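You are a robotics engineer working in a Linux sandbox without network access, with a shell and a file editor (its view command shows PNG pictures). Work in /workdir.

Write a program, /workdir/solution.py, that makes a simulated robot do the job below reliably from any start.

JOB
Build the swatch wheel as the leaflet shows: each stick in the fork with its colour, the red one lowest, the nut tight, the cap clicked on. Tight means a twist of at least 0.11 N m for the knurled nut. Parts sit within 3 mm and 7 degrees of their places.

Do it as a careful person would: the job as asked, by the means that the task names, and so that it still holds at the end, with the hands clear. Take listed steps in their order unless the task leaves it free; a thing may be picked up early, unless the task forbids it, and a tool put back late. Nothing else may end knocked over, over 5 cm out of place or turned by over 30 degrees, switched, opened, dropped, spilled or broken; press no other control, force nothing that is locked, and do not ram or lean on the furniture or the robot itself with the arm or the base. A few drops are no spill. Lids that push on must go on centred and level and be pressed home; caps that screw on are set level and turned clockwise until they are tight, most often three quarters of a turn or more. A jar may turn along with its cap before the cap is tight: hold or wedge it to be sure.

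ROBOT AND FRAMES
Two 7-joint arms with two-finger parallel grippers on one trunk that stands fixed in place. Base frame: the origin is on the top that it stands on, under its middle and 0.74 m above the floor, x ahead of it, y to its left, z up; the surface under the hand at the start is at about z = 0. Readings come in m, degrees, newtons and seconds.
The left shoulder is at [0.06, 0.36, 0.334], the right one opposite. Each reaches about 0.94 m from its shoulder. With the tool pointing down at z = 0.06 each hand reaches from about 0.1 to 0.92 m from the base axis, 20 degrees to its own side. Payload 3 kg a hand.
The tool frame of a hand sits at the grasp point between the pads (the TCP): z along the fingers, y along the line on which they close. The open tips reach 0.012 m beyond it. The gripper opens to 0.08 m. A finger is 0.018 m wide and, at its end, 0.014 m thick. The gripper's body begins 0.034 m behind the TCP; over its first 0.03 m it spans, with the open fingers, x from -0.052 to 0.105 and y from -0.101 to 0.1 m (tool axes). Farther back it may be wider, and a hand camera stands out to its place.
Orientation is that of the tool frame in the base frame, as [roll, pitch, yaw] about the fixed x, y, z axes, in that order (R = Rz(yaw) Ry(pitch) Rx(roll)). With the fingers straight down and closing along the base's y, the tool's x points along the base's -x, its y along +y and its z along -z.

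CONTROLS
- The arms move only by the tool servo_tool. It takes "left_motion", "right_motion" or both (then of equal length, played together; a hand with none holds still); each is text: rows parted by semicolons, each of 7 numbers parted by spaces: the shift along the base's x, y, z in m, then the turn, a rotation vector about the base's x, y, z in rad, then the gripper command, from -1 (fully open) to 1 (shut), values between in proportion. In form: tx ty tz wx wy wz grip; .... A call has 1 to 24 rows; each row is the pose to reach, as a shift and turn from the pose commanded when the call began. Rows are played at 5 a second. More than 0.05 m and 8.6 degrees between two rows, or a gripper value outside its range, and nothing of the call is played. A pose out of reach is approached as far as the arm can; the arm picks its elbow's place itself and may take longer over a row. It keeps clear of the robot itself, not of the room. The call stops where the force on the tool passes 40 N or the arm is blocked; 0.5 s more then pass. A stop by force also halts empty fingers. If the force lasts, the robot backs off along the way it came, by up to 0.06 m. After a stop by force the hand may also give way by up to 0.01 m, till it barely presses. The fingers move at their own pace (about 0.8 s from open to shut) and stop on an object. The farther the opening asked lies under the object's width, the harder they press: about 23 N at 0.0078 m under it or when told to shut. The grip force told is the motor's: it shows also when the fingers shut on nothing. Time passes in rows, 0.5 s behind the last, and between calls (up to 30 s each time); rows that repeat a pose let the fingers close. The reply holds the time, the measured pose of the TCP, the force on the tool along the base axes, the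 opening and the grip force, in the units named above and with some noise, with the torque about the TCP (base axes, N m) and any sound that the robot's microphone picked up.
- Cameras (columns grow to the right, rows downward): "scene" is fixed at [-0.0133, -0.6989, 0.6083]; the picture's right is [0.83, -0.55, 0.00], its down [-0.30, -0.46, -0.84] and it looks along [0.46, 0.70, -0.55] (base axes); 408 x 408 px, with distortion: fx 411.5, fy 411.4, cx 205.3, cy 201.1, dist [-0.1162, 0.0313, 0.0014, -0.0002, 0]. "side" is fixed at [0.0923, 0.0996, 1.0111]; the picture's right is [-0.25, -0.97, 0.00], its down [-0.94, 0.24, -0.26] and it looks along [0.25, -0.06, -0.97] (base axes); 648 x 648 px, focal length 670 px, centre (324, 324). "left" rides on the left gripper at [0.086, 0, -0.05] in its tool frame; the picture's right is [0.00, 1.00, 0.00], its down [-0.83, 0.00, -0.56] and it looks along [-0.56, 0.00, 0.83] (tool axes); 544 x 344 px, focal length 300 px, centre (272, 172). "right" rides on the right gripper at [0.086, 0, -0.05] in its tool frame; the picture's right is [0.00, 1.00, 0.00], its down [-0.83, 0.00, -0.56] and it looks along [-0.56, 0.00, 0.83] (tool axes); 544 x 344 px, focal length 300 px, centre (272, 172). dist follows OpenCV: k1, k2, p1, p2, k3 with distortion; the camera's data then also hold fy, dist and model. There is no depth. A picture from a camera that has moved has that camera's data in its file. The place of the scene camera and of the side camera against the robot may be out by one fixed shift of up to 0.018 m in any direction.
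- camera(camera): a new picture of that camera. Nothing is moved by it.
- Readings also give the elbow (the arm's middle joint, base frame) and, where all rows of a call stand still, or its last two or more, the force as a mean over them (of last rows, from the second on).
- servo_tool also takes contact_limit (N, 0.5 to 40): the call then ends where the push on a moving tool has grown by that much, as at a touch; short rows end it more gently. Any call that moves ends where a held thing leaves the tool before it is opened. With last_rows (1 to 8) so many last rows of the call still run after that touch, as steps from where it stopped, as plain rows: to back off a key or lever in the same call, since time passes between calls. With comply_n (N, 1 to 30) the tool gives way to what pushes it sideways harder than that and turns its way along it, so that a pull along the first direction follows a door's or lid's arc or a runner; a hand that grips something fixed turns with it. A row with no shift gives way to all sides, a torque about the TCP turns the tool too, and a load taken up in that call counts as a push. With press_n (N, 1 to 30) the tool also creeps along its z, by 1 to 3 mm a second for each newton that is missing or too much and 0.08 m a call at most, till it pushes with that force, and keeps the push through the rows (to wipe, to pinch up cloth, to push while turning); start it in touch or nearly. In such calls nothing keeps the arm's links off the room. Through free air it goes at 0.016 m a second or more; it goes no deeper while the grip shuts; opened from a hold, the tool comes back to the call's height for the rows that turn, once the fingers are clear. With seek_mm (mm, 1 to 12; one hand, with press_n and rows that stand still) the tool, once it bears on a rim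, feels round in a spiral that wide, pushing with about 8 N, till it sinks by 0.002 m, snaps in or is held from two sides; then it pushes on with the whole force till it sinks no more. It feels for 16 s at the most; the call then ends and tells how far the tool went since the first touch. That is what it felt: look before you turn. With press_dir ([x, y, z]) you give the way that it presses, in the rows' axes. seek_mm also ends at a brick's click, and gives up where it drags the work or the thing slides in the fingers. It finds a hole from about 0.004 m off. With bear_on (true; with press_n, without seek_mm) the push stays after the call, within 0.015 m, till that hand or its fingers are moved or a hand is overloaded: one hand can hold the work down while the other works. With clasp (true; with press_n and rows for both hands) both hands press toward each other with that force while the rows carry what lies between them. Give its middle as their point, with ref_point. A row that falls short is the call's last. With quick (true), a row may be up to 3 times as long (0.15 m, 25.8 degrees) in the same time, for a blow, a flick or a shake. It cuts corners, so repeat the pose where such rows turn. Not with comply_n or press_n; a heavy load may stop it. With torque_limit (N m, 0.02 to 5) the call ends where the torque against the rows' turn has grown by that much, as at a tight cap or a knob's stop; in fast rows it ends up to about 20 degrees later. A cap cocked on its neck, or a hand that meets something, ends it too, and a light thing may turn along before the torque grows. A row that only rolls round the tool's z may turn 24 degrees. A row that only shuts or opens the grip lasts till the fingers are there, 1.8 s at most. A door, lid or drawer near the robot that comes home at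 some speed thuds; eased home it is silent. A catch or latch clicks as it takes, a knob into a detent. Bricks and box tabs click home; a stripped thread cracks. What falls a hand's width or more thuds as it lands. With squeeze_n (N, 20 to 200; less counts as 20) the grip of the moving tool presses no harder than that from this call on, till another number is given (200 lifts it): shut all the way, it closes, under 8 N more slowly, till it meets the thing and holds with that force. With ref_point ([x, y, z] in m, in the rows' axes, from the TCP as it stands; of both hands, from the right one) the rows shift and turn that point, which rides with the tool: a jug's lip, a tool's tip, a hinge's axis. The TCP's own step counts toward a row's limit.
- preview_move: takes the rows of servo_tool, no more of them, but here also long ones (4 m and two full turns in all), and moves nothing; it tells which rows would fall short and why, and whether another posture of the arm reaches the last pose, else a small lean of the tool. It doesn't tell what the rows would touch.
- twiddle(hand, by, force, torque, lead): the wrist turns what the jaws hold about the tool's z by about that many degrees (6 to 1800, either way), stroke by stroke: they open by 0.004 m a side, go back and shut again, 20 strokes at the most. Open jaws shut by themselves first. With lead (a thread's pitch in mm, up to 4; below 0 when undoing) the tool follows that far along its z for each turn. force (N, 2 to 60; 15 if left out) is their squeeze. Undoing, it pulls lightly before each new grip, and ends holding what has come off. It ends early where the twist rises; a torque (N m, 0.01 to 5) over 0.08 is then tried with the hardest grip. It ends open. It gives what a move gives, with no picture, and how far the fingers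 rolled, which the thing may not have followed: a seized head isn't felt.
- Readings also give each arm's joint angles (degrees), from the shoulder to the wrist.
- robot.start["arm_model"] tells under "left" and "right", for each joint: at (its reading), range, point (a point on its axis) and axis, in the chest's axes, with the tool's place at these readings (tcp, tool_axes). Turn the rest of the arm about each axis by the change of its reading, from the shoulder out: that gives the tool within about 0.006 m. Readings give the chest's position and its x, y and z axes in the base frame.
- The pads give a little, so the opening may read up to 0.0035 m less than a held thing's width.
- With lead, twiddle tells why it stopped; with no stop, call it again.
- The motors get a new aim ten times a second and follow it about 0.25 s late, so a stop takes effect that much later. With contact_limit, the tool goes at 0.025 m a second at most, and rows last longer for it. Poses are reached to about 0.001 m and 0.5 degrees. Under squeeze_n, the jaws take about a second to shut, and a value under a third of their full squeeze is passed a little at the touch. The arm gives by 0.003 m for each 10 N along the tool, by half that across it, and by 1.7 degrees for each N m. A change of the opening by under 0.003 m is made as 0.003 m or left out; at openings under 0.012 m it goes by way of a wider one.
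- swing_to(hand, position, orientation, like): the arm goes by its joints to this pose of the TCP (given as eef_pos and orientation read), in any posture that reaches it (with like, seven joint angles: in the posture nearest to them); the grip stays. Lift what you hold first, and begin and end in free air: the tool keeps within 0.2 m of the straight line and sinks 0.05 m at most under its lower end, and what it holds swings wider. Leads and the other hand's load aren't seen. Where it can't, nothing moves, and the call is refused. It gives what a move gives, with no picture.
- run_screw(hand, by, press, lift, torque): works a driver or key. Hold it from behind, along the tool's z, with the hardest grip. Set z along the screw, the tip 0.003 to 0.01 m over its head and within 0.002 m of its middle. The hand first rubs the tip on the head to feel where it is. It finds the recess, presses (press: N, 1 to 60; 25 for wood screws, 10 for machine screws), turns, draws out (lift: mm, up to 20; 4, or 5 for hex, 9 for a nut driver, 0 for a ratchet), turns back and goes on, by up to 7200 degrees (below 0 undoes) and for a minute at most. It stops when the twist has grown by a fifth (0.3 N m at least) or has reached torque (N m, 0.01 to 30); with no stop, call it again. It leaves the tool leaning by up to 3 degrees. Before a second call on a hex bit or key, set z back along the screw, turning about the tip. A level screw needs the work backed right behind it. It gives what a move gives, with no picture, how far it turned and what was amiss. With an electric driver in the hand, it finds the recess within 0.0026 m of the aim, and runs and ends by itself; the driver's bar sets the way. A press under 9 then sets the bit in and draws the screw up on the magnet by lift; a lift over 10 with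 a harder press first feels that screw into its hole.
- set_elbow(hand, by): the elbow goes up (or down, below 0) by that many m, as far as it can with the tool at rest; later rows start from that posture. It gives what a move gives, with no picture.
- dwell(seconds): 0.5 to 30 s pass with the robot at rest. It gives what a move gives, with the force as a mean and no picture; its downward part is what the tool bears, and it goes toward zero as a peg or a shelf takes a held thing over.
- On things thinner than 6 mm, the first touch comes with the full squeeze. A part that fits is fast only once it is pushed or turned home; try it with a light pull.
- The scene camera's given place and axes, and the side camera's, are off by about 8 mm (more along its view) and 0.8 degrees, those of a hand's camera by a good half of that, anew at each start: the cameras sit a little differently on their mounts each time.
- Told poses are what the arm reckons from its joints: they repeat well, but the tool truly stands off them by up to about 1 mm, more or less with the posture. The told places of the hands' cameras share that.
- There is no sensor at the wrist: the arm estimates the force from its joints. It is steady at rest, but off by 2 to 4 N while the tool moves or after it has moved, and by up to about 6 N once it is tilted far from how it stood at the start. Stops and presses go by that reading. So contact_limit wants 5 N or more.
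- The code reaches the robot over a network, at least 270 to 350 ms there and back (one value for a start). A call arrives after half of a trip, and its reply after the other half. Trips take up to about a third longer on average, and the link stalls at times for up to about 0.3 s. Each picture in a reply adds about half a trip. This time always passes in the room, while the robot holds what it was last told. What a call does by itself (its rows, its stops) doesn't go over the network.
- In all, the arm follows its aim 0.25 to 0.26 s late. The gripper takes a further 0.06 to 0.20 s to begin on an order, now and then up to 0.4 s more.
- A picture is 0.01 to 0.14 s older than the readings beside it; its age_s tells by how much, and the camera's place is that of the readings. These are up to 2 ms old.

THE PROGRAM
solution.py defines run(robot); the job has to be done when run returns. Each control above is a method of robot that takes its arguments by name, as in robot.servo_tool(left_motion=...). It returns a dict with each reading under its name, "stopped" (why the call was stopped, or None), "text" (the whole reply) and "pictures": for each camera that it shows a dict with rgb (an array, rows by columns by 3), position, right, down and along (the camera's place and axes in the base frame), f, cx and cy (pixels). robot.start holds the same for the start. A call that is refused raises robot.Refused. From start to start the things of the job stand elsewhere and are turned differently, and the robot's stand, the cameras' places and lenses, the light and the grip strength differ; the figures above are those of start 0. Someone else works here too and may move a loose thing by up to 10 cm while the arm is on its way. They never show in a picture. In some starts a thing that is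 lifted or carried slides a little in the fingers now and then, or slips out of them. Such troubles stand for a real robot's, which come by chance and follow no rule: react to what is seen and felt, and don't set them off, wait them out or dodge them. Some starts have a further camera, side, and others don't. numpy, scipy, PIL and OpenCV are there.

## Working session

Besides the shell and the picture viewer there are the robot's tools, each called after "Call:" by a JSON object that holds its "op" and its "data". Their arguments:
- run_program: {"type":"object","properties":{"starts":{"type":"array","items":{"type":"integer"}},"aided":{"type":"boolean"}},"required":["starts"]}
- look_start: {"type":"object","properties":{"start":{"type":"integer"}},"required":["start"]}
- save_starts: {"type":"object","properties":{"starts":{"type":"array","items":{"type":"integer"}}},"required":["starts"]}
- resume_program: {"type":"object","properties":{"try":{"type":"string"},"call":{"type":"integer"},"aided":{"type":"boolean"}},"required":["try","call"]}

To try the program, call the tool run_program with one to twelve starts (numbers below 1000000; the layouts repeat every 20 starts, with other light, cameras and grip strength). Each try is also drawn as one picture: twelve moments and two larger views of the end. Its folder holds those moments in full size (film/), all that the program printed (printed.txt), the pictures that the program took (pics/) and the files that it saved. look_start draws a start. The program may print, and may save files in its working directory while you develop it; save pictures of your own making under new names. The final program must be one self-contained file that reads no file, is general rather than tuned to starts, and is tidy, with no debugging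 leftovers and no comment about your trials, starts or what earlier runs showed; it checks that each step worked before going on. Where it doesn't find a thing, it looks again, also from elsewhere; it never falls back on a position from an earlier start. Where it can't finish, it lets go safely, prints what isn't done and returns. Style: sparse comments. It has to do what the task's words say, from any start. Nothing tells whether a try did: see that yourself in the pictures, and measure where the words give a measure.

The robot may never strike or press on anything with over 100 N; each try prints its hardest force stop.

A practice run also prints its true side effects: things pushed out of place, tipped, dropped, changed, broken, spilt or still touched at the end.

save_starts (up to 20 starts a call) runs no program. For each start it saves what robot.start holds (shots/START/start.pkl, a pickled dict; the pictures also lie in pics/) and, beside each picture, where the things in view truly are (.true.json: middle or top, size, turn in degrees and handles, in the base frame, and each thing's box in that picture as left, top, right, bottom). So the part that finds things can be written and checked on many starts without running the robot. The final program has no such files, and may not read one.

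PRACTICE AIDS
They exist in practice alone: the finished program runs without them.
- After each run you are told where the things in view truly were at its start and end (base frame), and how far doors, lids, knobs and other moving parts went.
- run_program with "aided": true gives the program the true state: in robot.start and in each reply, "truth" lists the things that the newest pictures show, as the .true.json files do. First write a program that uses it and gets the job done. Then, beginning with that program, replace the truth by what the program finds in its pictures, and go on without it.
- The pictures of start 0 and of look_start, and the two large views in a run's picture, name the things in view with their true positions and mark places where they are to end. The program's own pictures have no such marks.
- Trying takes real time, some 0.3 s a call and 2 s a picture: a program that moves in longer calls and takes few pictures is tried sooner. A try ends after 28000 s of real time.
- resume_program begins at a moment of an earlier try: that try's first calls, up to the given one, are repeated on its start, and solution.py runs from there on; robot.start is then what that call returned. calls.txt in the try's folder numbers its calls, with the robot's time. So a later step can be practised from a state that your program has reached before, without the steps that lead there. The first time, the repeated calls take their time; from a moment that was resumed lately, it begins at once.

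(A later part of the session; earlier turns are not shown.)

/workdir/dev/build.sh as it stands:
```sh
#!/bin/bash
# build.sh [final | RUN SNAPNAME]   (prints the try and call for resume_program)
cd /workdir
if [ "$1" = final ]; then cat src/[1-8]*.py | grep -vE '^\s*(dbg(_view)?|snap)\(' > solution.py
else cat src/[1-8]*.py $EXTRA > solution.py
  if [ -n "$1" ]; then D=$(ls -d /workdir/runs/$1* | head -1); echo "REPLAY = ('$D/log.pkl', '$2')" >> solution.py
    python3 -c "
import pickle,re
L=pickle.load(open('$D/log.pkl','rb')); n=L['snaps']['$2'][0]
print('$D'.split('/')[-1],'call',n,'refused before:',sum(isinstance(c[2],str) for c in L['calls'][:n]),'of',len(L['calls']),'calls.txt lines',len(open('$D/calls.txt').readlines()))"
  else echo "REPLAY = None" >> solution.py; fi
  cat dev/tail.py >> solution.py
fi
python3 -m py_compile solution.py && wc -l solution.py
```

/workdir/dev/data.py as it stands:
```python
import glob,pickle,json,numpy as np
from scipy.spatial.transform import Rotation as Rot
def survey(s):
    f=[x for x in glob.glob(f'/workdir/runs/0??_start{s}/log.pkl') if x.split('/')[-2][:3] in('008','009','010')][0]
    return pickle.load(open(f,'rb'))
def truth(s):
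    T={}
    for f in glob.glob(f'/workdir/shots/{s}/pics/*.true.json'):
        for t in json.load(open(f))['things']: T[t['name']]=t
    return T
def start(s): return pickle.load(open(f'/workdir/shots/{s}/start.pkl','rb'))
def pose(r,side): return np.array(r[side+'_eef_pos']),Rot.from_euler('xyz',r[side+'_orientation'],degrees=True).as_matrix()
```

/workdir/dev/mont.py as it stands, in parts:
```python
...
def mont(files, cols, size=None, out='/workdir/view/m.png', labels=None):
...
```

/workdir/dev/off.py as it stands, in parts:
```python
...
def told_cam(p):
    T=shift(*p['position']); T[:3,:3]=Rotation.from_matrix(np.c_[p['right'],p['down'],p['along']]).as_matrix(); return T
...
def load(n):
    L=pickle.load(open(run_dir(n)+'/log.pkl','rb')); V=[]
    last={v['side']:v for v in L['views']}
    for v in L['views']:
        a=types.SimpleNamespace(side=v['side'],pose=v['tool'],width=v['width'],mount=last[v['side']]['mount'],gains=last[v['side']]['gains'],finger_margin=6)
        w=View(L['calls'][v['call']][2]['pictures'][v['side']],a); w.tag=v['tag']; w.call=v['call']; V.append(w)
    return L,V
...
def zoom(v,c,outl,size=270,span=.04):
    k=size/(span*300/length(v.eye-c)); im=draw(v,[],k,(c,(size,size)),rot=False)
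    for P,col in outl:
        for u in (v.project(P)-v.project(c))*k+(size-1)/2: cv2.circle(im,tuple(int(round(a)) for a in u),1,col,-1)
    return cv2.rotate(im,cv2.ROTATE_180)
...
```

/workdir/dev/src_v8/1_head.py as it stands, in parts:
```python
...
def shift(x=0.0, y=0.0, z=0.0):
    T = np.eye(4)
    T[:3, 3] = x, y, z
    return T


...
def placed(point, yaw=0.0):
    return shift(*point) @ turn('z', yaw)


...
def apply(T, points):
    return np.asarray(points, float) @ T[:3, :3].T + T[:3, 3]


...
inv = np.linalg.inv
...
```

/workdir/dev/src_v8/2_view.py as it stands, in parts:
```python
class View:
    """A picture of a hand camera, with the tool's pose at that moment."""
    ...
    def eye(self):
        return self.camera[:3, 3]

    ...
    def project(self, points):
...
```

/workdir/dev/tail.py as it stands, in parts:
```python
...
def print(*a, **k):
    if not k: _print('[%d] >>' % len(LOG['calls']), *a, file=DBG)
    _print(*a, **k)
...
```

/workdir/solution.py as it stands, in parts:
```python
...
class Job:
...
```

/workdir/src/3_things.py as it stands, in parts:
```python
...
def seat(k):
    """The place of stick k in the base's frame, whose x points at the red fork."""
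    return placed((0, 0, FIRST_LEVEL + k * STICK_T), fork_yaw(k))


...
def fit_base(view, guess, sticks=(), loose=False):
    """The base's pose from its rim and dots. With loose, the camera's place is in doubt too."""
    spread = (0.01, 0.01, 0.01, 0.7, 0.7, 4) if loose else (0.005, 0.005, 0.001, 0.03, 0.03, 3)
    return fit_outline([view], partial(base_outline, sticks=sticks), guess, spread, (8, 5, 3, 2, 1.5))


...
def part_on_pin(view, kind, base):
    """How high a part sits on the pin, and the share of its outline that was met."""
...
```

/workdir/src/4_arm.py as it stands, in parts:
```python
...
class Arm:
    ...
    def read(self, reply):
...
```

Call:
{"op": "run_program", "data": {"starts": [200,201,202,203,204,205,206,207,208,209]}}

```text
start 200: the program ran to its end; ended at 1283 s after 604 calls; force stops 0; side effects: none; picture: runs/052_start200/film.png
truly, at the start (base frame, m): hub collar middle [0.475, 0.249, 0.006], turned -8.0 degrees; red display stick middle [0.335, 0.25, 0.018], turned 20.0 degrees; orange display stick middle [0.39, -0.196, 0.018], turned -2.0 degrees; yellow display stick middle [0.301, 0.34, 0.018], turned 20.0 degrees; green display stick middle [0.357, 0.19, 0.018], turned 20.0 degrees; teal display stick middle [0.387, -0.26, 0.018], turned -2.0 degrees; blue display stick middle [0.324, 0.28, 0.018], turned 20.0 degrees; purple display stick middle [0.392, -0.164, 0.018], turned -2.0 degrees; pink display stick middle [0.385, -0.324, 0.018], turned -2.0 degrees; white display stick middle [0.346, 0.22, 0.018], turned 20.0 degrees; beige display stick middle [0.389, -0.228, 0.018], turned -2.0 degrees; brown display stick middle [0.313, 0.31, 0.018], turned 20.0 degrees; grey display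 stick middle [0.368, 0.16, 0.018], turned 20.0 degrees; black display stick middle [0.386, -0.292, 0.018], turned -2.0 degrees; hub washer middle [0.139, 0.234, 0.004], turned 62.0 degrees; knurled nut middle [0.35, -0.38, 0.006], turned -147.0 degrees
truly, at the end (base frame, m): hub collar middle [0.321, 0.0, 0.018], turned -10.0 degrees; red display stick middle [0.265, 0.0, 0.026], turned 180.0 degrees; orange display stick middle [0.271, 0.025, 0.028], turned 153.0 degrees; yellow display stick middle [0.289, 0.046, 0.03], turned 125.0 degrees; green display stick middle [0.314, 0.055, 0.032], turned 97.0 degrees; teal display stick middle [0.34, 0.052, 0.034], turned 69.0 degrees; blue display stick middle [0.362, 0.037, 0.036], turned 42.0 degrees; purple display stick middle [0.374, 0.013, 0.039], turned 14.0 degrees; pink display stick middle [0.374, -0.013, 0.041], turned -14.0 degrees; white display stick middle [0.362, -0.036, 0.043], turned -41.0 degrees; beige display stick middle [0.34, -0.052, 0.045], turned -69.0 degrees; brown display stick middle [0.314, -0.055, 0.047], turned -97.0 degrees; grey display stick middle [0.289, -0.046, 0.049], turned -125.0 degrees; black display stick middle [0.272, -0.026, 0.051], turned -152.0 degrees; hub washer middle [0.32, 0.0, 0.053], turned -172.0 degrees; knurled nut middle [0.32, 0.0, 0.065], turned 159.0 degrees
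The swatch wheel is built.

start 201: the program ran to its end; ended at 1263 s after 642 calls; force stops 0; side effects: none; picture: runs/052_start201/film.png
truly, at the start (base frame, m): hub collar middle [0.236, -0.119, 0.006], turned 27.0 degrees; red display stick middle [0.463, 0.165, 0.018], turned 22.0 degrees; orange display stick middle [0.343, -0.275, 0.018], turned 18.0 degrees; yellow display stick middle [0.427, 0.254, 0.018], turned 22.0 degrees; green display stick middle [0.487, 0.106, 0.018], turned 22.0 degrees; teal display stick middle [0.363, -0.336, 0.018], turned 18.0 degrees; blue display stick middle [0.451, 0.195, 0.018], turned 22.0 degrees; purple display stick middle [0.333, -0.245, 0.018], turned 18.0 degrees; pink display stick middle [0.383, -0.397, 0.018], turned 18.0 degrees; white display stick middle [0.475, 0.135, 0.018], turned 22.0 degrees; beige display stick middle [0.353, -0.306, 0.018], turned 18.0 degrees; brown display stick middle [0.439, 0.224, 0.018], turned 22.0 degrees; grey display stick middle [0.499, 0.076, 0.018], turned 22.0 degrees; black display stick middle [0.373, -0.366, 0.018], turned 18.0 degrees; hub washer middle [0.176, -0.021, 0.004], turned -4.0 degrees; knurled nut middle [0.222, -0.423, 0.006], turned -29.0 degrees
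truly, at the end (base frame, m): hub collar middle [0.37, -0.1, 0.018], turned 39.0 degrees; red display stick middle [0.314, -0.099, 0.026], turned 180.0 degrees; orange display stick middle [0.321, -0.073, 0.028], turned 152.0 degrees; yellow display stick middle [0.338, -0.054, 0.03], turned 125.0 degrees; green display stick middle [0.363, -0.044, 0.032], turned 97.0 degrees; teal display stick middle [0.389, -0.047, 0.034], turned 69.0 degrees; blue display stick middle [0.412, -0.063, 0.037], turned 41.0 degrees; purple display stick middle [0.424, -0.087, 0.039], turned 14.0 degrees; pink display stick middle [0.424, -0.113, 0.041], turned -14.0 degrees; white display stick middle [0.411, -0.136, 0.043], turned -41.0 degrees; beige display stick middle [0.389, -0.152, 0.045], turned -69.0 degrees; brown display stick middle [0.363, -0.154, 0.047], turned -97.0 degrees; grey display stick middle [0.338, -0.145, 0.049], turned -124.0 degrees; black display stick middle [0.321, -0.125, 0.051], turned -153.0 degrees; hub washer middle [0.37, -0.099, 0.053], turned -145.0 degrees; knurled nut middle [0.37, -0.099, 0.065], turned -49.0 degrees
Setback: the right arm cannot swing there: it found no way there; nothing moved
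Setback: the collar is not where it was
The swatch wheel is built.

start 202: the program ran to its end; ended at 1445 s after 699 calls; force stops 0; side effects: none; picture: runs/052_start202/film.png
truly, at the start (base frame, m): hub collar middle [0.174, 0.031, 0.006], turned -66.0 degrees; red display stick middle [0.465, 0.118, 0.018], turned 13.0 degrees; orange display stick middle [0.333, -0.348, 0.018], turned 5.0 degrees; yellow display stick middle [0.444, 0.212, 0.018], turned 13.0 degrees; green display stick middle [0.479, 0.055, 0.018], turned 13.0 degrees; teal display stick middle [0.338, -0.411, 0.018], turned 5.0 degrees; blue display stick middle [0.458, 0.149, 0.018], turned 13.0 degrees; purple display stick middle [0.331, -0.316, 0.018], turned 5.0 degrees; pink display stick middle [0.344, -0.475, 0.018], turned 5.0 degrees; white display stick middle [0.472, 0.087, 0.018], turned 13.0 degrees; beige display stick middle [0.336, -0.38, 0.018], turned 5.0 degrees; brown display stick middle [0.451, 0.18, 0.018], turned 13.0 degrees; grey display stick middle [0.486, 0.024, 0.018], turned 13.0 degrees; black display stick middle [0.341, -0.443, 0.018], turned 5.0 degrees; hub washer middle [0.194, -0.154, 0.004], turned -155.0 degrees; knurled nut middle [0.266, -0.012, 0.006], turned -91.0 degrees
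truly, at the end (base frame, m): hub collar middle [0.32, -0.149, 0.018], turned 135.0 degrees; red display stick middle [0.265, -0.149, 0.026], turned 180.0 degrees; orange display stick middle [0.271, -0.123, 0.028], turned 152.0 degrees; yellow display stick middle [0.289, -0.103, 0.03], turned 124.0 degrees; green display stick middle [0.314, -0.093, 0.032], turned 96.0 degrees; teal display stick middle [0.34, -0.098, 0.034], turned 69.0 degrees; blue display stick middle [0.362, -0.113, 0.037], turned 41.0 degrees; purple display stick middle [0.374, -0.136, 0.039], turned 14.0 degrees; pink display stick middle [0.374, -0.162, 0.041], turned -14.0 degrees; white display stick middle [0.361, -0.186, 0.043], turned -42.0 degrees; beige display stick middle [0.34, -0.201, 0.045], turned -70.0 degrees; brown display stick middle [0.313, -0.204, 0.047], turned -97.0 degrees; grey display stick middle [0.288, -0.194, 0.049], turned -125.0 degrees; black display stick middle [0.271, -0.174, 0.051], turned -153.0 degrees; hub washer middle [0.32, -0.149, 0.053], turned -163.0 degrees; knurled nut middle [0.32, -0.149, 0.065], turned -112.0 degrees
The swatch wheel is built.

start 203: the program ran to its end; ended at 1283 s after 627 calls; force stops 0; side effects: none; picture: runs/052_start203/film.png
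truly, at the start (base frame, m): hub collar middle [0.25, -0.134, 0.006], turned -179.0 degrees; red display stick middle [0.271, 0.242, 0.018], turned 20.0 degrees; orange display stick middle [0.399, -0.235, 0.018], turned -13.0 degrees; yellow display stick middle [0.238, 0.332, 0.018], turned 20.0 degrees; green display stick middle [0.293, 0.182, 0.018], turned 20.0 degrees; teal display stick middle [0.384, -0.298, 0.018], turned -13.0 degrees; blue display stick middle [0.26, 0.272, 0.018], turned 20.0 degrees; purple display stick middle [0.406, -0.204, 0.018], turned -13.0 degrees; pink display stick middle [0.369, -0.36, 0.018], turned -13.0 degrees; white display stick middle [0.282, 0.212, 0.018], turned 20.0 degrees; beige display stick middle [0.391, -0.266, 0.018], turned -13.0 degrees; brown display stick middle [0.249, 0.302, 0.018], turned 20.0 degrees; grey display stick middle [0.304, 0.152, 0.018], turned 20.0 degrees; black display stick middle [0.376, -0.329, 0.018], turned -13.0 degrees; hub washer middle [0.511, 0.346, 0.004], turned 82.0 degrees; knurled nut middle [0.332, -0.489, 0.006], turned 78.0 degrees
truly, at the end (base frame, m): hub collar middle [0.369, -0.05, 0.018], turned -179.0 degrees; red display stick middle [0.313, -0.051, 0.026], turned -179.0 degrees; orange display stick middle [0.32, -0.024, 0.028], turned 153.0 degrees; yellow display stick middle [0.337, -0.004, 0.03], turned 125.0 degrees; green display stick middle [0.362, 0.005, 0.032], turned 96.0 degrees; teal display stick middle [0.388, 0.002, 0.034], turned 70.0 degrees; blue display stick middle [0.41, -0.013, 0.037], turned 42.0 degrees; purple display stick middle [0.423, -0.037, 0.039], turned 14.0 degrees; pink display stick middle [0.423, -0.063, 0.041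], turned -14.0 degrees; white display stick middle [0.41, -0.087, 0.043], turned -41.0 degrees; beige display stick middle [0.388, -0.102, 0.045], turned -69.0 degrees; brown display stick middle [0.362, -0.106, 0.047], turned -97.0 degrees; grey display stick middle [0.337, -0.096, 0.049], turned -125.0 degrees; black display stick middle [0.32, -0.076, 0.051], turned -152.0 degrees; hub washer middle [0.369, -0.05, 0.053], turned 81.0 degrees; knurled nut middle [0.369, -0.05, 0.065], turned -88.0 degrees
Setback: the collar cannot be reached
The swatch wheel is built.

start 204: the program ran to its end; ended at 1214 s after 610 calls; force stops 0; side effects: none; picture: runs/052_start204/film.png
truly, at the start (base frame, m): hub collar middle [0.193, -0.135, 0.006], turned 107.0 degrees; red display stick middle [0.314, 0.178, 0.018], turned -16.0 degrees; orange display stick middle [0.284, -0.283, 0.018], turned 33.0 degrees; yellow display stick middle [0.341, 0.271, 0.018], turned -16.0 degrees; green display stick middle [0.296, 0.117, 0.018], turned -16.0 degrees; teal display stick middle [0.319, -0.336, 0.018], turned 33.0 degrees; blue display stick middle [0.323, 0.209, 0.018], turned -16.0 degrees; purple display stick middle [0.267, -0.256, 0.018], turned 33.0 degrees; pink display stick middle [0.354, -0.39, 0.018], turned 33.0 degrees; white display stick middle [0.305, 0.148, 0.018], turned -16.0 degrees; beige display stick middle [0.301, -0.309, 0.018], turned 33.0 degrees; brown display stick middle [0.332, 0.24, 0.018], turned -16.0 degrees; grey display stick middle [0.287, 0.086, 0.018], turned -16.0 degrees; black display stick middle [0.336, -0.363, 0.018], turned 33.0 degrees; hub washer middle [0.114, -0.025, 0.004], turned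 -163.0 degrees; knurled nut middle [0.452, -0.068, 0.006], turned 48.0 degrees
truly, at the end (base frame, m): hub collar middle [0.319, -0.05, 0.018], turned 86.0 degrees; red display stick middle [0.263, -0.05, 0.026], turned 180.0 degrees; orange display stick middle [0.27, -0.024, 0.028], turned 153.0 degrees; yellow display stick middle [0.287, -0.004, 0.03], turned 125.0 degrees; green display stick middle [0.312, 0.005, 0.032], turned 97.0 degrees; teal display stick middle [0.338, 0.002, 0.034], turned 69.0 degrees; blue display stick middle [0.36, -0.014, 0.036], turned 41.0 degrees; purple display stick middle [0.373, -0.036, 0.039], turned 14.0 degrees; pink display stick middle [0.373, -0.063, 0.041], turned -14.0 degrees; white display stick middle [0.36, -0.087, 0.043], turned -42.0 degrees; beige display stick middle [0.338, -0.102, 0.045], turned -70.0 degrees; brown display stick middle [0.312, -0.105, 0.047], turned -97.0 degrees; grey display stick middle [0.287, -0.096, 0.049], turned -124.0 degrees; black display stick middle [0.27, -0.076, 0.051], turned -152.0 degrees; hub washer middle [0.319, -0.05, 0.053], turned 102.0 degrees; knurled nut middle [0.319, -0.05, 0.065], turned 139.0 degrees
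Setback: the nut is not where it was
The swatch wheel is built.

start 205: the program ran to its end; ended at 1104 s after 558 calls; force stops 0; side effects: none; picture: runs/052_start205/film.png
truly, at the start (base frame, m): hub collar middle [0.46, -0.089, 0.006], turned 56.0 degrees; red display stick middle [0.334, 0.181, 0.018], turned 24.0 degrees; orange display stick middle [0.245, -0.308, 0.018], turned -4.0 degrees; yellow display stick middle [0.295, 0.268, 0.018], turned 24.0 degrees; green display stick middle [0.359, 0.122, 0.018], turned 24.0 degrees; teal display stick middle [0.24, -0.372, 0.018], turned -4.0 degrees; blue display stick middle [0.321, 0.21, 0.018], turned 24.0 degrees; purple display stick middle [0.247, -0.277, 0.018], turned -4.0 degrees; pink display stick middle [0.236, -0.436, 0.018], turned -4.0 degrees; white display stick middle [0.347, 0.151, 0.018], turned 24.0 degrees; beige display stick middle [0.242, -0.34, 0.018], turned -4.0 degrees; brown display stick middle [0.308, 0.239, 0.018], turned 24.0 degrees; grey display stick middle [0.372, 0.093, 0.018], turned 24.0 degrees; black display stick middle [0.238, -0.404, 0.018], turned -4.0 degrees; hub washer middle [0.165, 0.086, 0.004], turned -136.0 degrees; knurled nut middle [0.392, -0.279, 0.006], turned -94.0 degrees
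truly, at the end (base frame, m): hub collar middle [0.321, -0.1, 0.018], turned 65.0 degrees; red display stick middle [0.265, -0.1, 0.026], turned 179.0 degrees; orange display stick middle [0.272, -0.073, 0.028], turned 151.0 degrees; yellow display stick middle [0.29, -0.054, 0.03], turned 124.0 degrees; green display stick middle [0.315, -0.045, 0.032], turned 96.0 degrees; teal display stick middle [0.341, -0.048, 0.034], turned 69.0 degrees; blue display stick middle [0.362, -0.064, 0.036], turned 41.0 degrees; purple display stick middle [0.375, -0.087, 0.039], turned 13.0 degrees; pink display stick middle [0.374, -0.114, 0.041], turned -14.0 degrees; white display stick middle [0.361, -0.137, 0.043], turned -42.0 degrees; beige display stick middle [0.34, -0.152, 0.045], turned -69.0 degrees; brown display stick middle [0.314, -0.155, 0.047], turned -97.0 degrees; grey display stick middle [0.288, -0.145, 0.049], turned -125.0 degrees; black display stick middle [0.271, -0.126, 0.051], turned -153.0 degrees; hub washer middle [0.321, -0.1, 0.053], turned -136.0 degrees; knurled nut middle [0.32, -0.1, 0.065], turned -83.0 degrees
The swatch wheel is built.

start 206: the program ran to its end; ended at 1146 s after 572 calls; force stops 0; side effects: none; picture: runs/052_start206/film.png
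truly, at the start (base frame, m): hub collar middle [0.249, 0.167, 0.006], turned -23.0 degrees; red display stick middle [0.379, 0.124, 0.018], turned -3.0 degrees; orange display stick middle [0.434, -0.328, 0.018], turned -7.0 degrees; yellow display stick middle [0.384, 0.22, 0.018], turned -3.0 degrees; green display stick middle [0.375, 0.06, 0.018], turned -3.0 degrees; teal display stick middle [0.426, -0.392, 0.018], turned -7.0 degrees; blue display stick middle [0.381, 0.156, 0.018], turned -3.0 degrees; purple display stick middle [0.438, -0.297, 0.018], turned -7.0 degrees; pink display stick middle [0.418, -0.455, 0.018], turned -7.0 degrees; white display stick middle [0.377, 0.092, 0.018], turned -3.0 degrees; beige display stick middle [0.43, -0.36, 0.018], turned -7.0 degrees; brown display stick middle [0.382, 0.188, 0.018], turned -3.0 degrees; grey display stick middle [0.373, 0.028, 0.018], turned -3.0 degrees; black display stick middle [0.422, -0.424, 0.018], turned -7.0 degrees; hub washer middle [0.482, 0.081, 0.004], turned 11.0 degrees; knurled nut middle [0.51, -0.184, 0.006], turned 100.0 degrees
truly, at the end (base frame, m): hub collar middle [0.368, -0.15, 0.018], turned -23.0 degrees; red display stick middle [0.313, -0.149, 0.026], turned -180.0 degrees; orange display stick middle [0.319, -0.124, 0.028], turned 152.0 degrees; yellow display stick middle [0.337, -0.103, 0.03], turned 125.0 degrees; green display stick middle [0.362, -0.095, 0.032], turned 97.0 degrees; teal display stick middle [0.388, -0.098, 0.034], turned 69.0 degrees; blue display stick middle [0.41, -0.112, 0.037], turned 42.0 degrees; purple display stick middle [0.422, -0.137, 0.039], turned 14.0 degrees; pink display stick middle [0.422, -0.163, 0.041], turned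 -14.0 degrees; white display stick middle [0.41, -0.186, 0.043], turned -42.0 degrees; beige display stick middle [0.388, -0.201, 0.045], turned -69.0 degrees; brown display stick middle [0.362, -0.205, 0.047], turned -97.0 degrees; grey display stick middle [0.337, -0.195, 0.049], turned -125.0 degrees; black display stick middle [0.32, -0.176, 0.051], turned -152.0 degrees; hub washer middle [0.369, -0.15, 0.053], turned 12.0 degrees; knurled nut middle [0.368, -0.15, 0.065], turned -170.0 degrees
The swatch wheel is built.

start 207: the program ran to its end; ended at 1378 s after 632 calls; force stops 0; side effects: none; picture: runs/052_start207/film.png
truly, at the start (base frame, m): hub collar middle [0.169, 0.027, 0.006], turned 69.0 degrees; red display stick middle [0.326, 0.165, 0.018], turned -16.0 degrees; orange display stick middle [0.338, -0.36, 0.018], turned 4.0 degrees; yellow display stick middle [0.353, 0.257, 0.018], turned -16.0 degrees; green display stick middle [0.308, 0.103, 0.018], turned -16.0 degrees; teal display stick middle [0.342, -0.424, 0.018], turned 4.0 degrees; blue display stick middle [0.335, 0.196, 0.018], turned -16.0 degrees; purple display stick middle [0.336, -0.328, 0.018], turned 4.0 degrees; pink display stick middle [0.347, -0.488, 0.018], turned 4.0 degrees; white display stick middle [0.317, 0.134, 0.018], turned -16.0 degrees; beige display stick middle [0.34, -0.392, 0.018], turned 4.0 degrees; brown display stick middle [0.344, 0.226, 0.018], turned -16.0 degrees; grey display stick middle [0.299, 0.073, 0.018], turned -16.0 degrees; black display stick middle [0.344, -0.456, 0.018], turned 4.0 degrees; hub washer middle [0.112, -0.038, 0.004], turned 21.0 degrees; knurled nut middle [0.137, -0.214, 0.006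], turned -65.0 degrees
truly, at the end (base frame, m): hub collar middle [0.318, -0.149, 0.018], turned -90.0 degrees; red display stick middle [0.262, -0.15, 0.026], turned -180.0 degrees; orange display stick middle [0.269, -0.124, 0.028], turned 153.0 degrees; yellow display stick middle [0.286, -0.104, 0.03], turned 125.0 degrees; green display stick middle [0.312, -0.094, 0.032], turned 97.0 degrees; teal display stick middle [0.338, -0.097, 0.034], turned 69.0 degrees; blue display stick middle [0.36, -0.112, 0.037], turned 42.0 degrees; purple display stick middle [0.372, -0.136, 0.039], turned 14.0 degrees; pink display stick middle [0.372, -0.162, 0.041], turned -14.0 degrees; white display stick middle [0.359, -0.186, 0.043], turned -41.0 degrees; beige display stick middle [0.338, -0.201, 0.045], turned -69.0 degrees; brown display stick middle [0.312, -0.204, 0.047], turned -97.0 degrees; grey display stick middle [0.287, -0.195, 0.049], turned -124.0 degrees; black display stick middle [0.269, -0.175, 0.051], turned -152.0 degrees; hub washer middle [0.318, -0.149, 0.053], turned 166.0 degrees; knurled nut middle [0.318, -0.149, 0.065], turned -143.0 degrees
The swatch wheel is built.

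start 208: the program ran to its end; ended at 1355 s after 638 calls; force stops 0; side effects: none; picture: runs/052_start208/film.png
truly, at the start (base frame, m): hub collar middle [0.171, 0.263, 0.006], turned -121.0 degrees; red display stick middle [0.336, 0.183, 0.018], turned 14.0 degrees; orange display stick middle [0.441, -0.264, 0.018], turned 29.0 degrees; yellow display stick middle [0.314, 0.276, 0.018], turned 14.0 degrees; green display stick middle [0.352, 0.121, 0.018], turned 14.0 degrees; teal display stick middle [0.473, -0.32, 0.018], turned 29.0 degrees; blue display stick middle [0.329, 0.214, 0.018], turned 14.0 degrees; purple display stick middle [0.426, -0.236, 0.018], turned 29.0 degrees; pink display stick middle [0.504, -0.376, 0.018], turned 29.0 degrees; white display stick middle [0.344, 0.152, 0.018], turned 14.0 degrees; beige display stick middle [0.457, -0.292, 0.018], turned 29.0 degrees; brown display stick middle [0.321, 0.245, 0.018], turned 14.0 degrees; grey display stick middle [0.359, 0.09, 0.018], turned 14.0 degrees; black display stick middle [0.488, -0.348, 0.018], turned 29.0 degrees; hub washer middle [0.455, 0.395, 0.004], turned -67.0 degrees; knurled nut middle [0.12, -0.241, 0.006], turned 142.0 degrees
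truly, at the end (base frame, m): hub collar middle [0.368, -0.05, 0.018], turned -40.0 degrees; red display stick middle [0.313, -0.051, 0.026], turned -180.0 degrees; orange display stick middle [0.319, -0.025, 0.028], turned 153.0 degrees; yellow display stick middle [0.337, -0.005, 0.03], turned 125.0 degrees; green display stick middle [0.362, 0.005, 0.032], turned 97.0 degrees; teal display stick middle [0.388, 0.001, 0.034], turned 69.0 degrees; blue display stick middle [0.41, -0.014, 0.036], turned 42.0 degrees; purple display stick middle [0.422, -0.037, 0.039], turned 14.0 degrees; pink display stick middle [0.422, -0.063, 0.041], turned -13.0 degrees; white display stick middle [0.41, -0.087, 0.043], turned -41.0 degrees; beige display stick middle [0.388, -0.102, 0.045], turned -69.0 degrees; brown display stick middle [0.361, -0.106, 0.047], turned -97.0 degrees; grey display stick middle [0.337, -0.096, 0.049], turned -124.0 degrees; black display stick middle [0.319, -0.076, 0.051], turned -152.0 degrees; hub washer middle [0.369, -0.05, 0.053], turned -67.0 degrees; knurled nut middle [0.368, -0.05, 0.065], turned 22.0 degrees
The swatch wheel is built.

start 209: the program ran to its end; ended at 1384 s after 704 calls; force stops 0; side effects: none; picture: runs/052_start209/film.png
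truly, at the start (base frame, m): hub collar middle [0.274, 0.086, 0.006], turned 69.0 degrees; red display stick middle [0.415, 0.181, 0.018], turned 13.0 degrees; orange display stick middle [0.301, -0.264, 0.018], turned -1.0 degrees; yellow display stick middle [0.394, 0.275, 0.018], turned 13.0 degrees; green display stick middle [0.43, 0.119, 0.018], turned 13.0 degrees; teal display stick middle [0.299, -0.328, 0.018], turned -1.0 degrees; blue display stick middle [0.408, 0.212, 0.018], turned 13.0 degrees; purple display stick middle [0.301, -0.232, 0.018], turned -1.0 degrees; pink display stick middle [0.298, -0.392, 0.018], turned -1.0 degrees; white display stick middle [0.422, 0.15, 0.018], turned 13.0 degrees; beige display stick middle [0.3, -0.296, 0.018], turned -1.0 degrees; brown display stick middle [0.401, 0.243, 0.018], turned 13.0 degrees; grey display stick middle [0.437, 0.087, 0.018], turned 13.0 degrees; black display stick middle [0.299, -0.36, 0.018], turned -1.0 degrees; hub washer middle [0.292, 0.195, 0.004], turned -16.0 degrees; knurled nut middle [0.48, -0.269, 0.006], turned 149.0 degrees
truly, at the end (base frame, m): hub collar middle [0.32, -0.099, 0.018], turned 68.0 degrees; red display stick middle [0.264, -0.099, 0.026], turned 180.0 degrees; orange display stick middle [0.27, -0.074, 0.028], turned 152.0 degrees; yellow display stick middle [0.288, -0.054, 0.03], turned 125.0 degrees; green display stick middle [0.313, -0.044, 0.032], turned 97.0 degrees; teal display stick middle [0.34, -0.048, 0.034], turned 69.0 degrees; blue display stick middle [0.361, -0.063, 0.037], turned 42.0 degrees; purple display stick middle [0.374, -0.086, 0.039], turned 14.0 degrees; pink display stick middle [0.374, -0.113, 0.041], turned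 -14.0 degrees; white display stick middle [0.361, -0.136, 0.043], turned -41.0 degrees; beige display stick middle [0.339, -0.152, 0.045], turned -69.0 degrees; brown display stick middle [0.313, -0.155, 0.047], turned -97.0 degrees; grey display stick middle [0.288, -0.145, 0.049], turned -125.0 degrees; black display stick middle [0.27, -0.125, 0.051], turned -153.0 degrees; hub washer middle [0.32, -0.099, 0.053], turned -157.0 degrees; knurled nut middle [0.319, -0.1, 0.065], turned -111.0 degrees
Setback: the cap is not where it was
The swatch wheel is built.
```

```bash
cd /workdir; md5sum solution.py dev/final_v8.py; ls runs/052_start200; tail -14 runs/052_start200/calls.txt | cut -c1-220; grep twiddle runs/052_start200/calls.txt | tail -2 | cut -c1-300; ls runs/052_start200/pics | tail -4; cat dev/mont.py
```

```text
4087fae3758c8d2b09dbf08602c720c1  solution.py
4087fae3758c8d2b09dbf08602c720c1  dev/final_v8.py
calls.txt
film
film.png
pics
printed.txt
solution.py
591 1261.3 s servo_tool
592 1262.9 s servo_tool
593 1264.9 s servo_tool
594 1265.3 s camera
595 1266.8 s swing_to
596 1268.3 s servo_tool
597 1268.7 s camera
598 1270.8 s servo_tool
599 1272.2 s servo_tool
600 1275.5 s servo_tool
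601 1276.9 s servo_tool
602 1277.3 s camera
603 1280.0 s swing_to
604 1282.4 s swing_to
564 1206.7 s twiddle
568 1222.4 s twiddle
652_left.json
652_left.png
657_left.json
657_left.png
import sys, cv2, numpy as np
def mont(files, cols, size=None, out='/workdir/view/m.png', labels=None):
    ims=[]
    for i,f in enumerate(files):
        im=cv2.imread(f) if isinstance(f,str) else f
        if size: im=cv2.resize(im,size,interpolation=cv2.INTER_AREA if size[0]<im.shape[1] else cv2.INTER_CUBIC)
        im=im.copy()
        if labels: cv2.putText(im,str(labels[i]),(4,16),0,0.55,(0,255,255),1,cv2.LINE_AA)
        ims.append(im)
    while len(ims)%cols: ims.append(np.zeros_like(ims[0]))
    cv2.imwrite(out,np.vstack([np.hstack(ims[i:i+cols]) for i in range(0,len(ims),cols)]))
```

```bash
cd /workdir/dev; cat > endcheck.py <<'E'
from off import *
import json,os
tiles=[];labels=[]
for d in sorted(sum((glob.glob('/workdir/runs/%s_*'%a) for a in sys.argv[1:]),[])):
    files=sorted(f for f in glob.glob(d+'/pics/*.png') if 'left' in f or 'right' in f)
    hs=[]
    for f in files[-2:]:
        p=json.load(open(f[:-4]+'.json')); p['rgb']=cv2.imread(f)[:,:,::-1]
        cam=told_cam(p); mount=shift(.086,0,-.05); mount[:3,:3]=np.c_[(0,1,0),(-.829,0,-.559),(-.559,0,.829)]
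        a=types.SimpleNamespace(mount=mount,pose=cam@inv(mount),width=.03,gains=np.ones(3,'float32'),finger_margin=12)
        v=View(p,a); hub=a.pose[:3,3]*(1,1,0); seats=[seat(k) for k in range(13)]
        b,s=max((fit_base(v,placed(hub+(dx,dy,0),180),seats,True) for dx in(-.004,0,.004) for dy in(-.004,0,.004)),key=lambda r:r[1])
        h,sh=part_on_pin(v,'cap',b); hs.append('%.1f(%.2f,%.2f)'%(h*1e3,sh,s))
        tiles.append(zoom(v,apply(b,(0,0,.072)),[],size=260,span=.065)); labels.append(d[-3:]+(' before' if len(hs)==1 else ' after'))
    calls=open(d+'/calls.txt').read()
    print(d[-3:],'cap underside mm before/after',hs,'twiddles',calls.count('twiddle'))
mont(tiles,6,None,'/workdir/view/a.png',labels)
E
python3 endcheck.py 052
```

```text
200 cap underside mm before/after ['74.2(0.95,0.97)', '72.9(0.94,1.00)'] twiddles 18
201 cap underside mm before/after ['74.2(0.96,0.97)', '72.7(0.97,0.96)'] twiddles 17
202 cap underside mm before/after ['74.0(0.95,0.95)', '72.6(0.89,0.96)'] twiddles 19
203 cap underside mm before/after ['74.2(0.94,0.97)', '72.9(0.90,0.98)'] twiddles 19
204 cap underside mm before/after ['74.2(0.92,0.97)', '72.8(0.95,0.96)'] twiddles 19
205 cap underside mm before/after ['74.3(0.97,0.97)', '73.0(0.96,0.99)'] twiddles 18
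206 cap underside mm before/after ['73.9(1.00,0.97)', '72.8(0.94,0.98)'] twiddles 18
207 cap underside mm before/after ['74.1(0.94,0.93)', '72.7(0.93,0.96)'] twiddles 17
208 cap underside mm before/after ['74.1(0.96,0.98)', '72.7(0.95,0.97)'] twiddles 19
209 cap underside mm before/after ['74.2(0.95,0.97)', '72.8(0.90,0.98)'] twiddles 17
```

View /workdir/view/a.png

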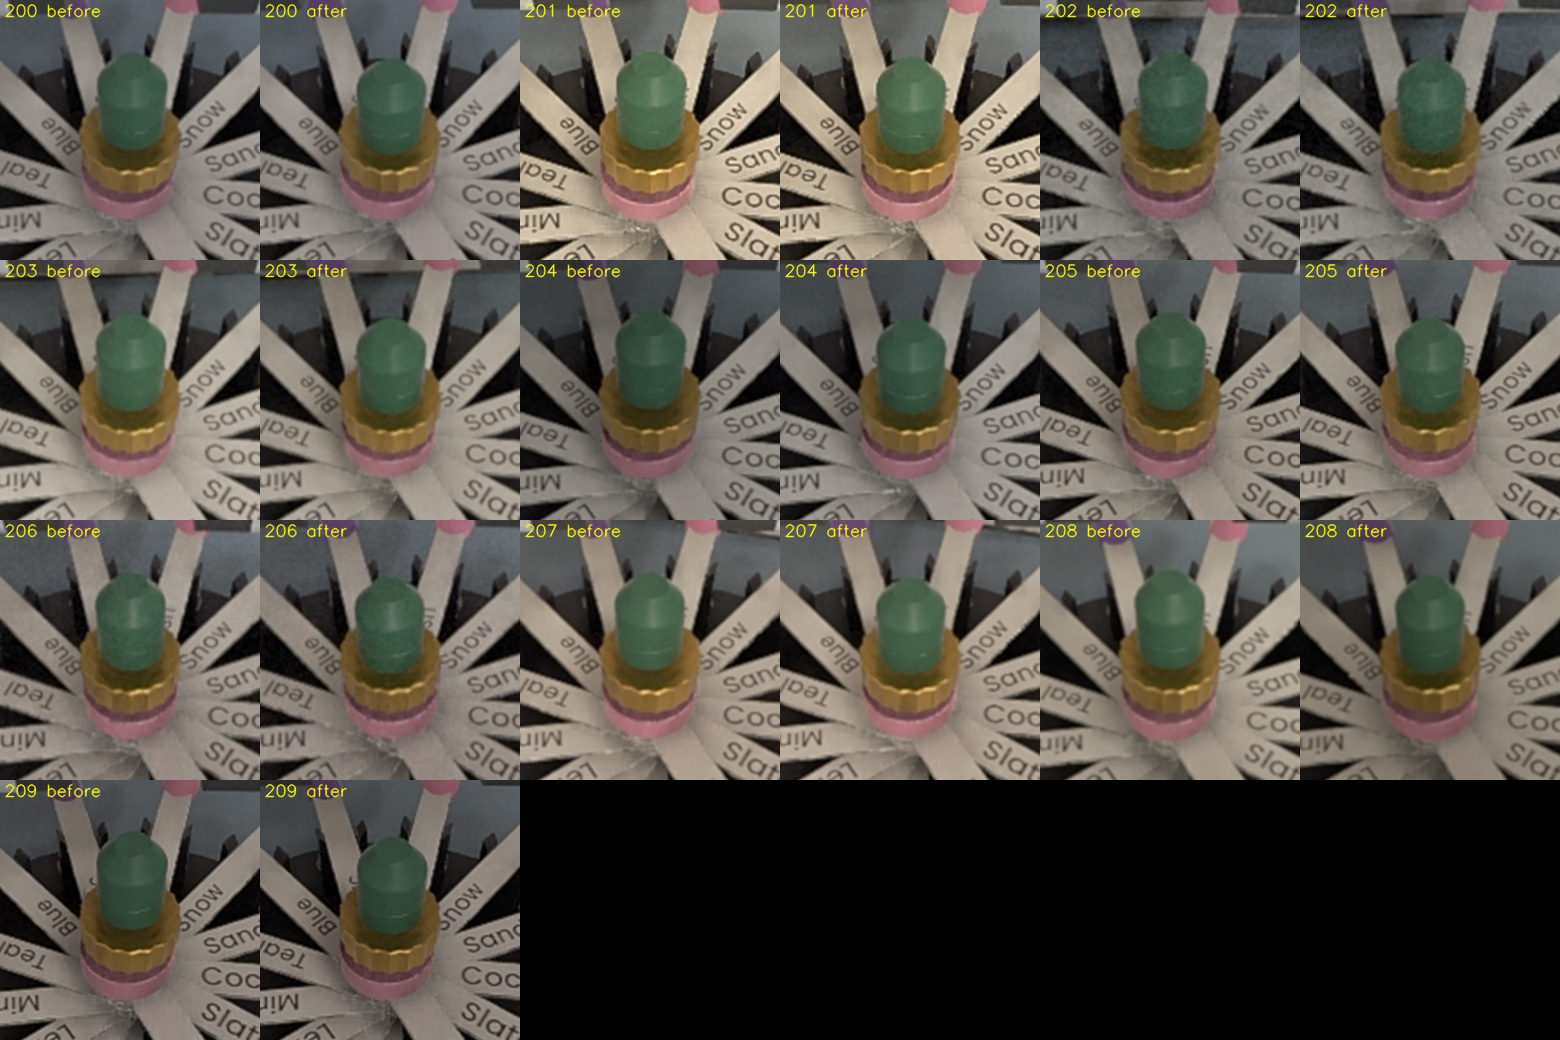

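```bash
cd /workdir/dev; cat > x11.py <<'E'

_steps11 = Job.steps
Job.steps = lambda self: list(_steps11(self))[:2]
E
cd ..; EXTRA=dev/x11.py dev/build.sh
```

```text
2008 solution.py
```

Call:
{"op": "resume_program", "data": {"try": "052_start203", "call": 0}}

```text
refused: call: 1 to 627 in that try
```

```bash
cd /workdir; cp dev/final_v8.py solution.py; grep -vE "^\[[0-9]+\]   [lr] |view |^ *\[+ *-?[0-9]+\.[0-9]* " runs/053*/dbg.txt | cut -c1-520 | tail -22
```

```text
grep: runs/053*/dbg.txt: No such file or directory
```

```bash
cd /workdir/dev; cat > t56.py <<'E'
from off import *
import json
d='/workdir/runs/052_start203'
files=sorted(f for f in glob.glob(d+'/pics/*.png') if ('left' in f or 'right' in f))[:34]
tiles=[];lab=[]
for f in files:
    p=json.load(open(f[:-4]+'.json')); p['rgb']=cv2.imread(f)[:,:,::-1]
    cam=told_cam(p)
    a=types.SimpleNamespace(mount=np.eye(4),pose=cam,width=.08,gains=np.ones(3,'float32'),finger_margin=1)
    v=View(p,a); c=np.array([.25,-.134,.006]); u=v.project(c)
    if 0<u[0]<544 and 0<u[1]<344:
        tiles.append(zoom(v,c,[],size=260,span=.16)); lab.append(f.split('/')[-1][:-4])
mont(tiles[:18],6,None,'/workdir/view/a.png',lab)
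E
python3 t56.py
```

```text
(no output)
```

View /workdir/view/a.png

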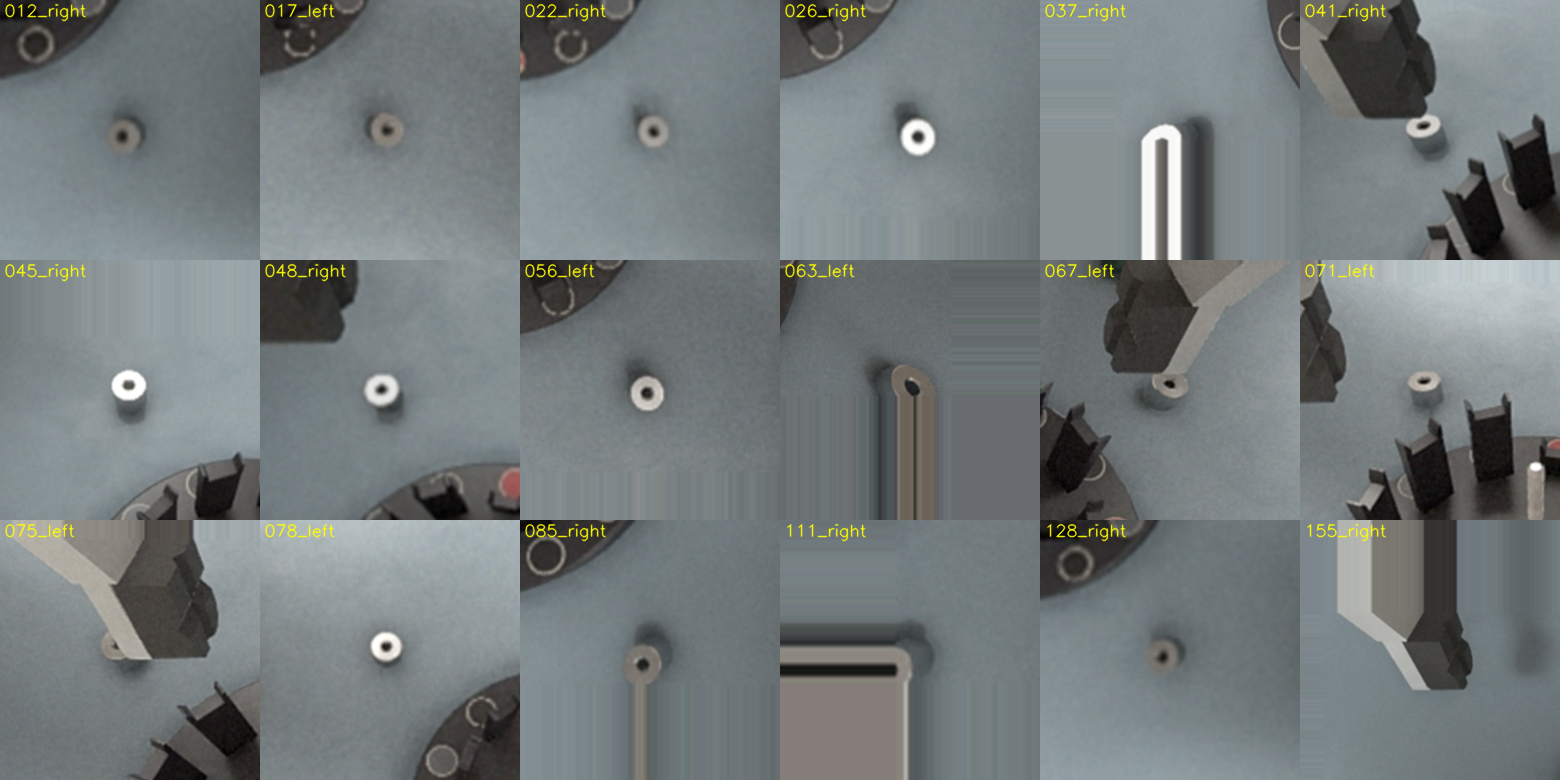

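```bash
cd /workdir; EXTRA=dev/x11.py dev/build.sh
```

```text
2008 solution.py
```

Call:
{"op": "run_program", "data": {"starts": [203]}}

```text
start 203: the program ran to its end; ended at 135 s after 73 calls; force stops 0; side effects: none; picture: runs/053_start203/film.png
truly, at the start (base frame, m): hub collar middle [0.25, -0.134, 0.006], turned -179.0 degrees; red display stick middle [0.271, 0.242, 0.018], turned 20.0 degrees; orange display stick middle [0.399, -0.235, 0.018], turned -13.0 degrees; yellow display stick middle [0.238, 0.332, 0.018], turned 20.0 degrees; green display stick middle [0.293, 0.182, 0.018], turned 20.0 degrees; teal display stick middle [0.384, -0.298, 0.018], turned -13.0 degrees; blue display stick middle [0.26, 0.272, 0.018], turned 20.0 degrees; purple display stick middle [0.406, -0.204, 0.018], turned -13.0 degrees; pink display stick middle [0.369, -0.36, 0.018], turned -13.0 degrees; white display stick middle [0.282, 0.212, 0.018], turned 20.0 degrees; beige display stick middle [0.391, -0.266, 0.018], turned -13.0 degrees; brown display stick middle [0.249, 0.302, 0.018], turned 20.0 degrees; grey display stick middle [0.304, 0.152, 0.018], turned 20.0 degrees; black display stick middle [0.376, -0.329, 0.018], turned -13.0 degrees; hub washer middle [0.511, 0.346, 0.004], turned 82.0 degrees; knurled nut middle [0.332, -0.489, 0.006], turned 78.0 degrees
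truly, at the end (base frame, m): hub collar middle [0.25, -0.134, 0.006], turned -179.0 degrees; red display stick middle [0.271, 0.242, 0.018], turned 20.0 degrees; orange display stick middle [0.399, -0.235, 0.018], turned -13.0 degrees; yellow display stick middle [0.238, 0.332, 0.018], turned 20.0 degrees; green display stick middle [0.293, 0.182, 0.018], turned 20.0 degrees; teal display stick middle [0.384, -0.298, 0.018], turned -13.0 degrees; blue display stick middle [0.26, 0.272, 0.018], turned 20.0 degrees; purple display stick middle [0.406, -0.204, 0.018], turned -13.0 degrees; pink display stick middle [0.369, -0.36, 0.018], turned -13.0 degrees; white display stick middle [0.282, 0.212, 0.018], turned 20.0 degrees; beige display stick middle [0.391, -0.266, 0.018], turned -13.0 degrees; brown display stick middle [0.249, 0.302, 0.018], turned 20.0 degrees; grey display stick middle [0.304, 0.152, 0.018], turned 20.0 degrees; black display stick middle [0.376, -0.329, 0.018], turned -13.0 degrees; hub washer middle [0.511, 0.346, 0.004], turned 82.0 degrees; knurled nut middle [0.332, -0.489, 0.006], turned 78.0 degrees
The swatch wheel is built.
calls 73 views 20 cpu 20
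```

```bash
cd /workdir; cp dev/final_v8.py solution.py; grep -vE "^\[[0-9]+\]   [lr] |view |^ *\[+ *-?[0-9]+\.[0-9]* " runs/053*/dbg.txt | cut -c1-620 | tail -22
```

```text
[0] ==== STEP survey
[39] calibration right [  2.29   3.28   5.14   4.81  -4.36   6.69 369.91 -49.81   0.02] 
[63] calibration left [ -0.98   0.49   0.02   2.19  -4.01  -1.26 369.92 -49.91   0.  ] 
[63] leaflet [ 0.5  -0.13  0.  ] 2.0
[72] found 0 collar [ 250. -135.   -0.] washer [511. 346.  -0.] nut [ 332. -489.   -0.] cap [ 251. -228.    8.] teal [ 330. -285.   17.] beige [ 337. -254.   17.] blue [207. 253.  17.] red [218. 223.  17.] black [ 322. -316.   17.] brown [196. 283.  17.] orange [ 344. -222.   17.] white [229. 192.  17.] pink [ 315. -347.   17.] yellow [185. 313.  17.] purple [ 352. -191.   17.] green [240. 162.  17.] grey [251. 132.  17.]
[72] ==== STEP ready collar
[72] ==== STEP end
[73] >> The swatch wheel is built.
```

```bash
cd /workdir/dev; cat > t56.py <<'E'
from off import *
import json
d='/workdir/runs/052_start203'
files=[f for f in sorted(glob.glob(d+'/pics/*.png')) if ('left' in f or 'right' in f) and 78<int(f.split('/')[-1][:3])<150]
for f in files:
    p=json.load(open(f[:-4]+'.json')); e=np.array(p['position']); a=np.array(p['along']); print(f.split('/')[-1],e.round(3),(e-a*e[2]/a[2]).round(3))
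mont(files[:16],4,(408,258),'/workdir/view/a.png',[f.split('/')[-1] for f in files])
E
python3 t56.py
```

```text
085_right.png [ 0.36 -0.28  0.28] [ 0.39 -0.28  0.  ]
090_left.png [0.25 0.26 0.28] [0.27 0.24 0.  ]
096_right.png [ 0.38 -0.38  0.14] [ 0.4  -0.38  0.  ]
101_right.png [ 0.4  -0.36  0.14] [ 0.4  -0.38  0.  ]
106_right.png [ 0.4  -0.4   0.14] [ 0.4  -0.38  0.  ]
111_right.png [ 0.36 -0.38  0.3 ] [ 0.4  -0.38  0.  ]
114_right.png [ 0.4  -0.35  0.31] [ 0.4  -0.38  0.  ]
118_right.png [ 0.4  -0.42  0.3 ] [ 0.4  -0.38  0.  ]
123_left.png [0.33 0.33 0.5 ] [0.37 0.33 0.  ]
128_right.png [ 0.33 -0.33  0.51] [ 0.36 -0.33  0.  ]
134_left.png [0.28 0.35 0.21] [0.29 0.35 0.  ]
136_left.png [0.25 0.34 0.14] [0.26 0.34 0.  ]
```

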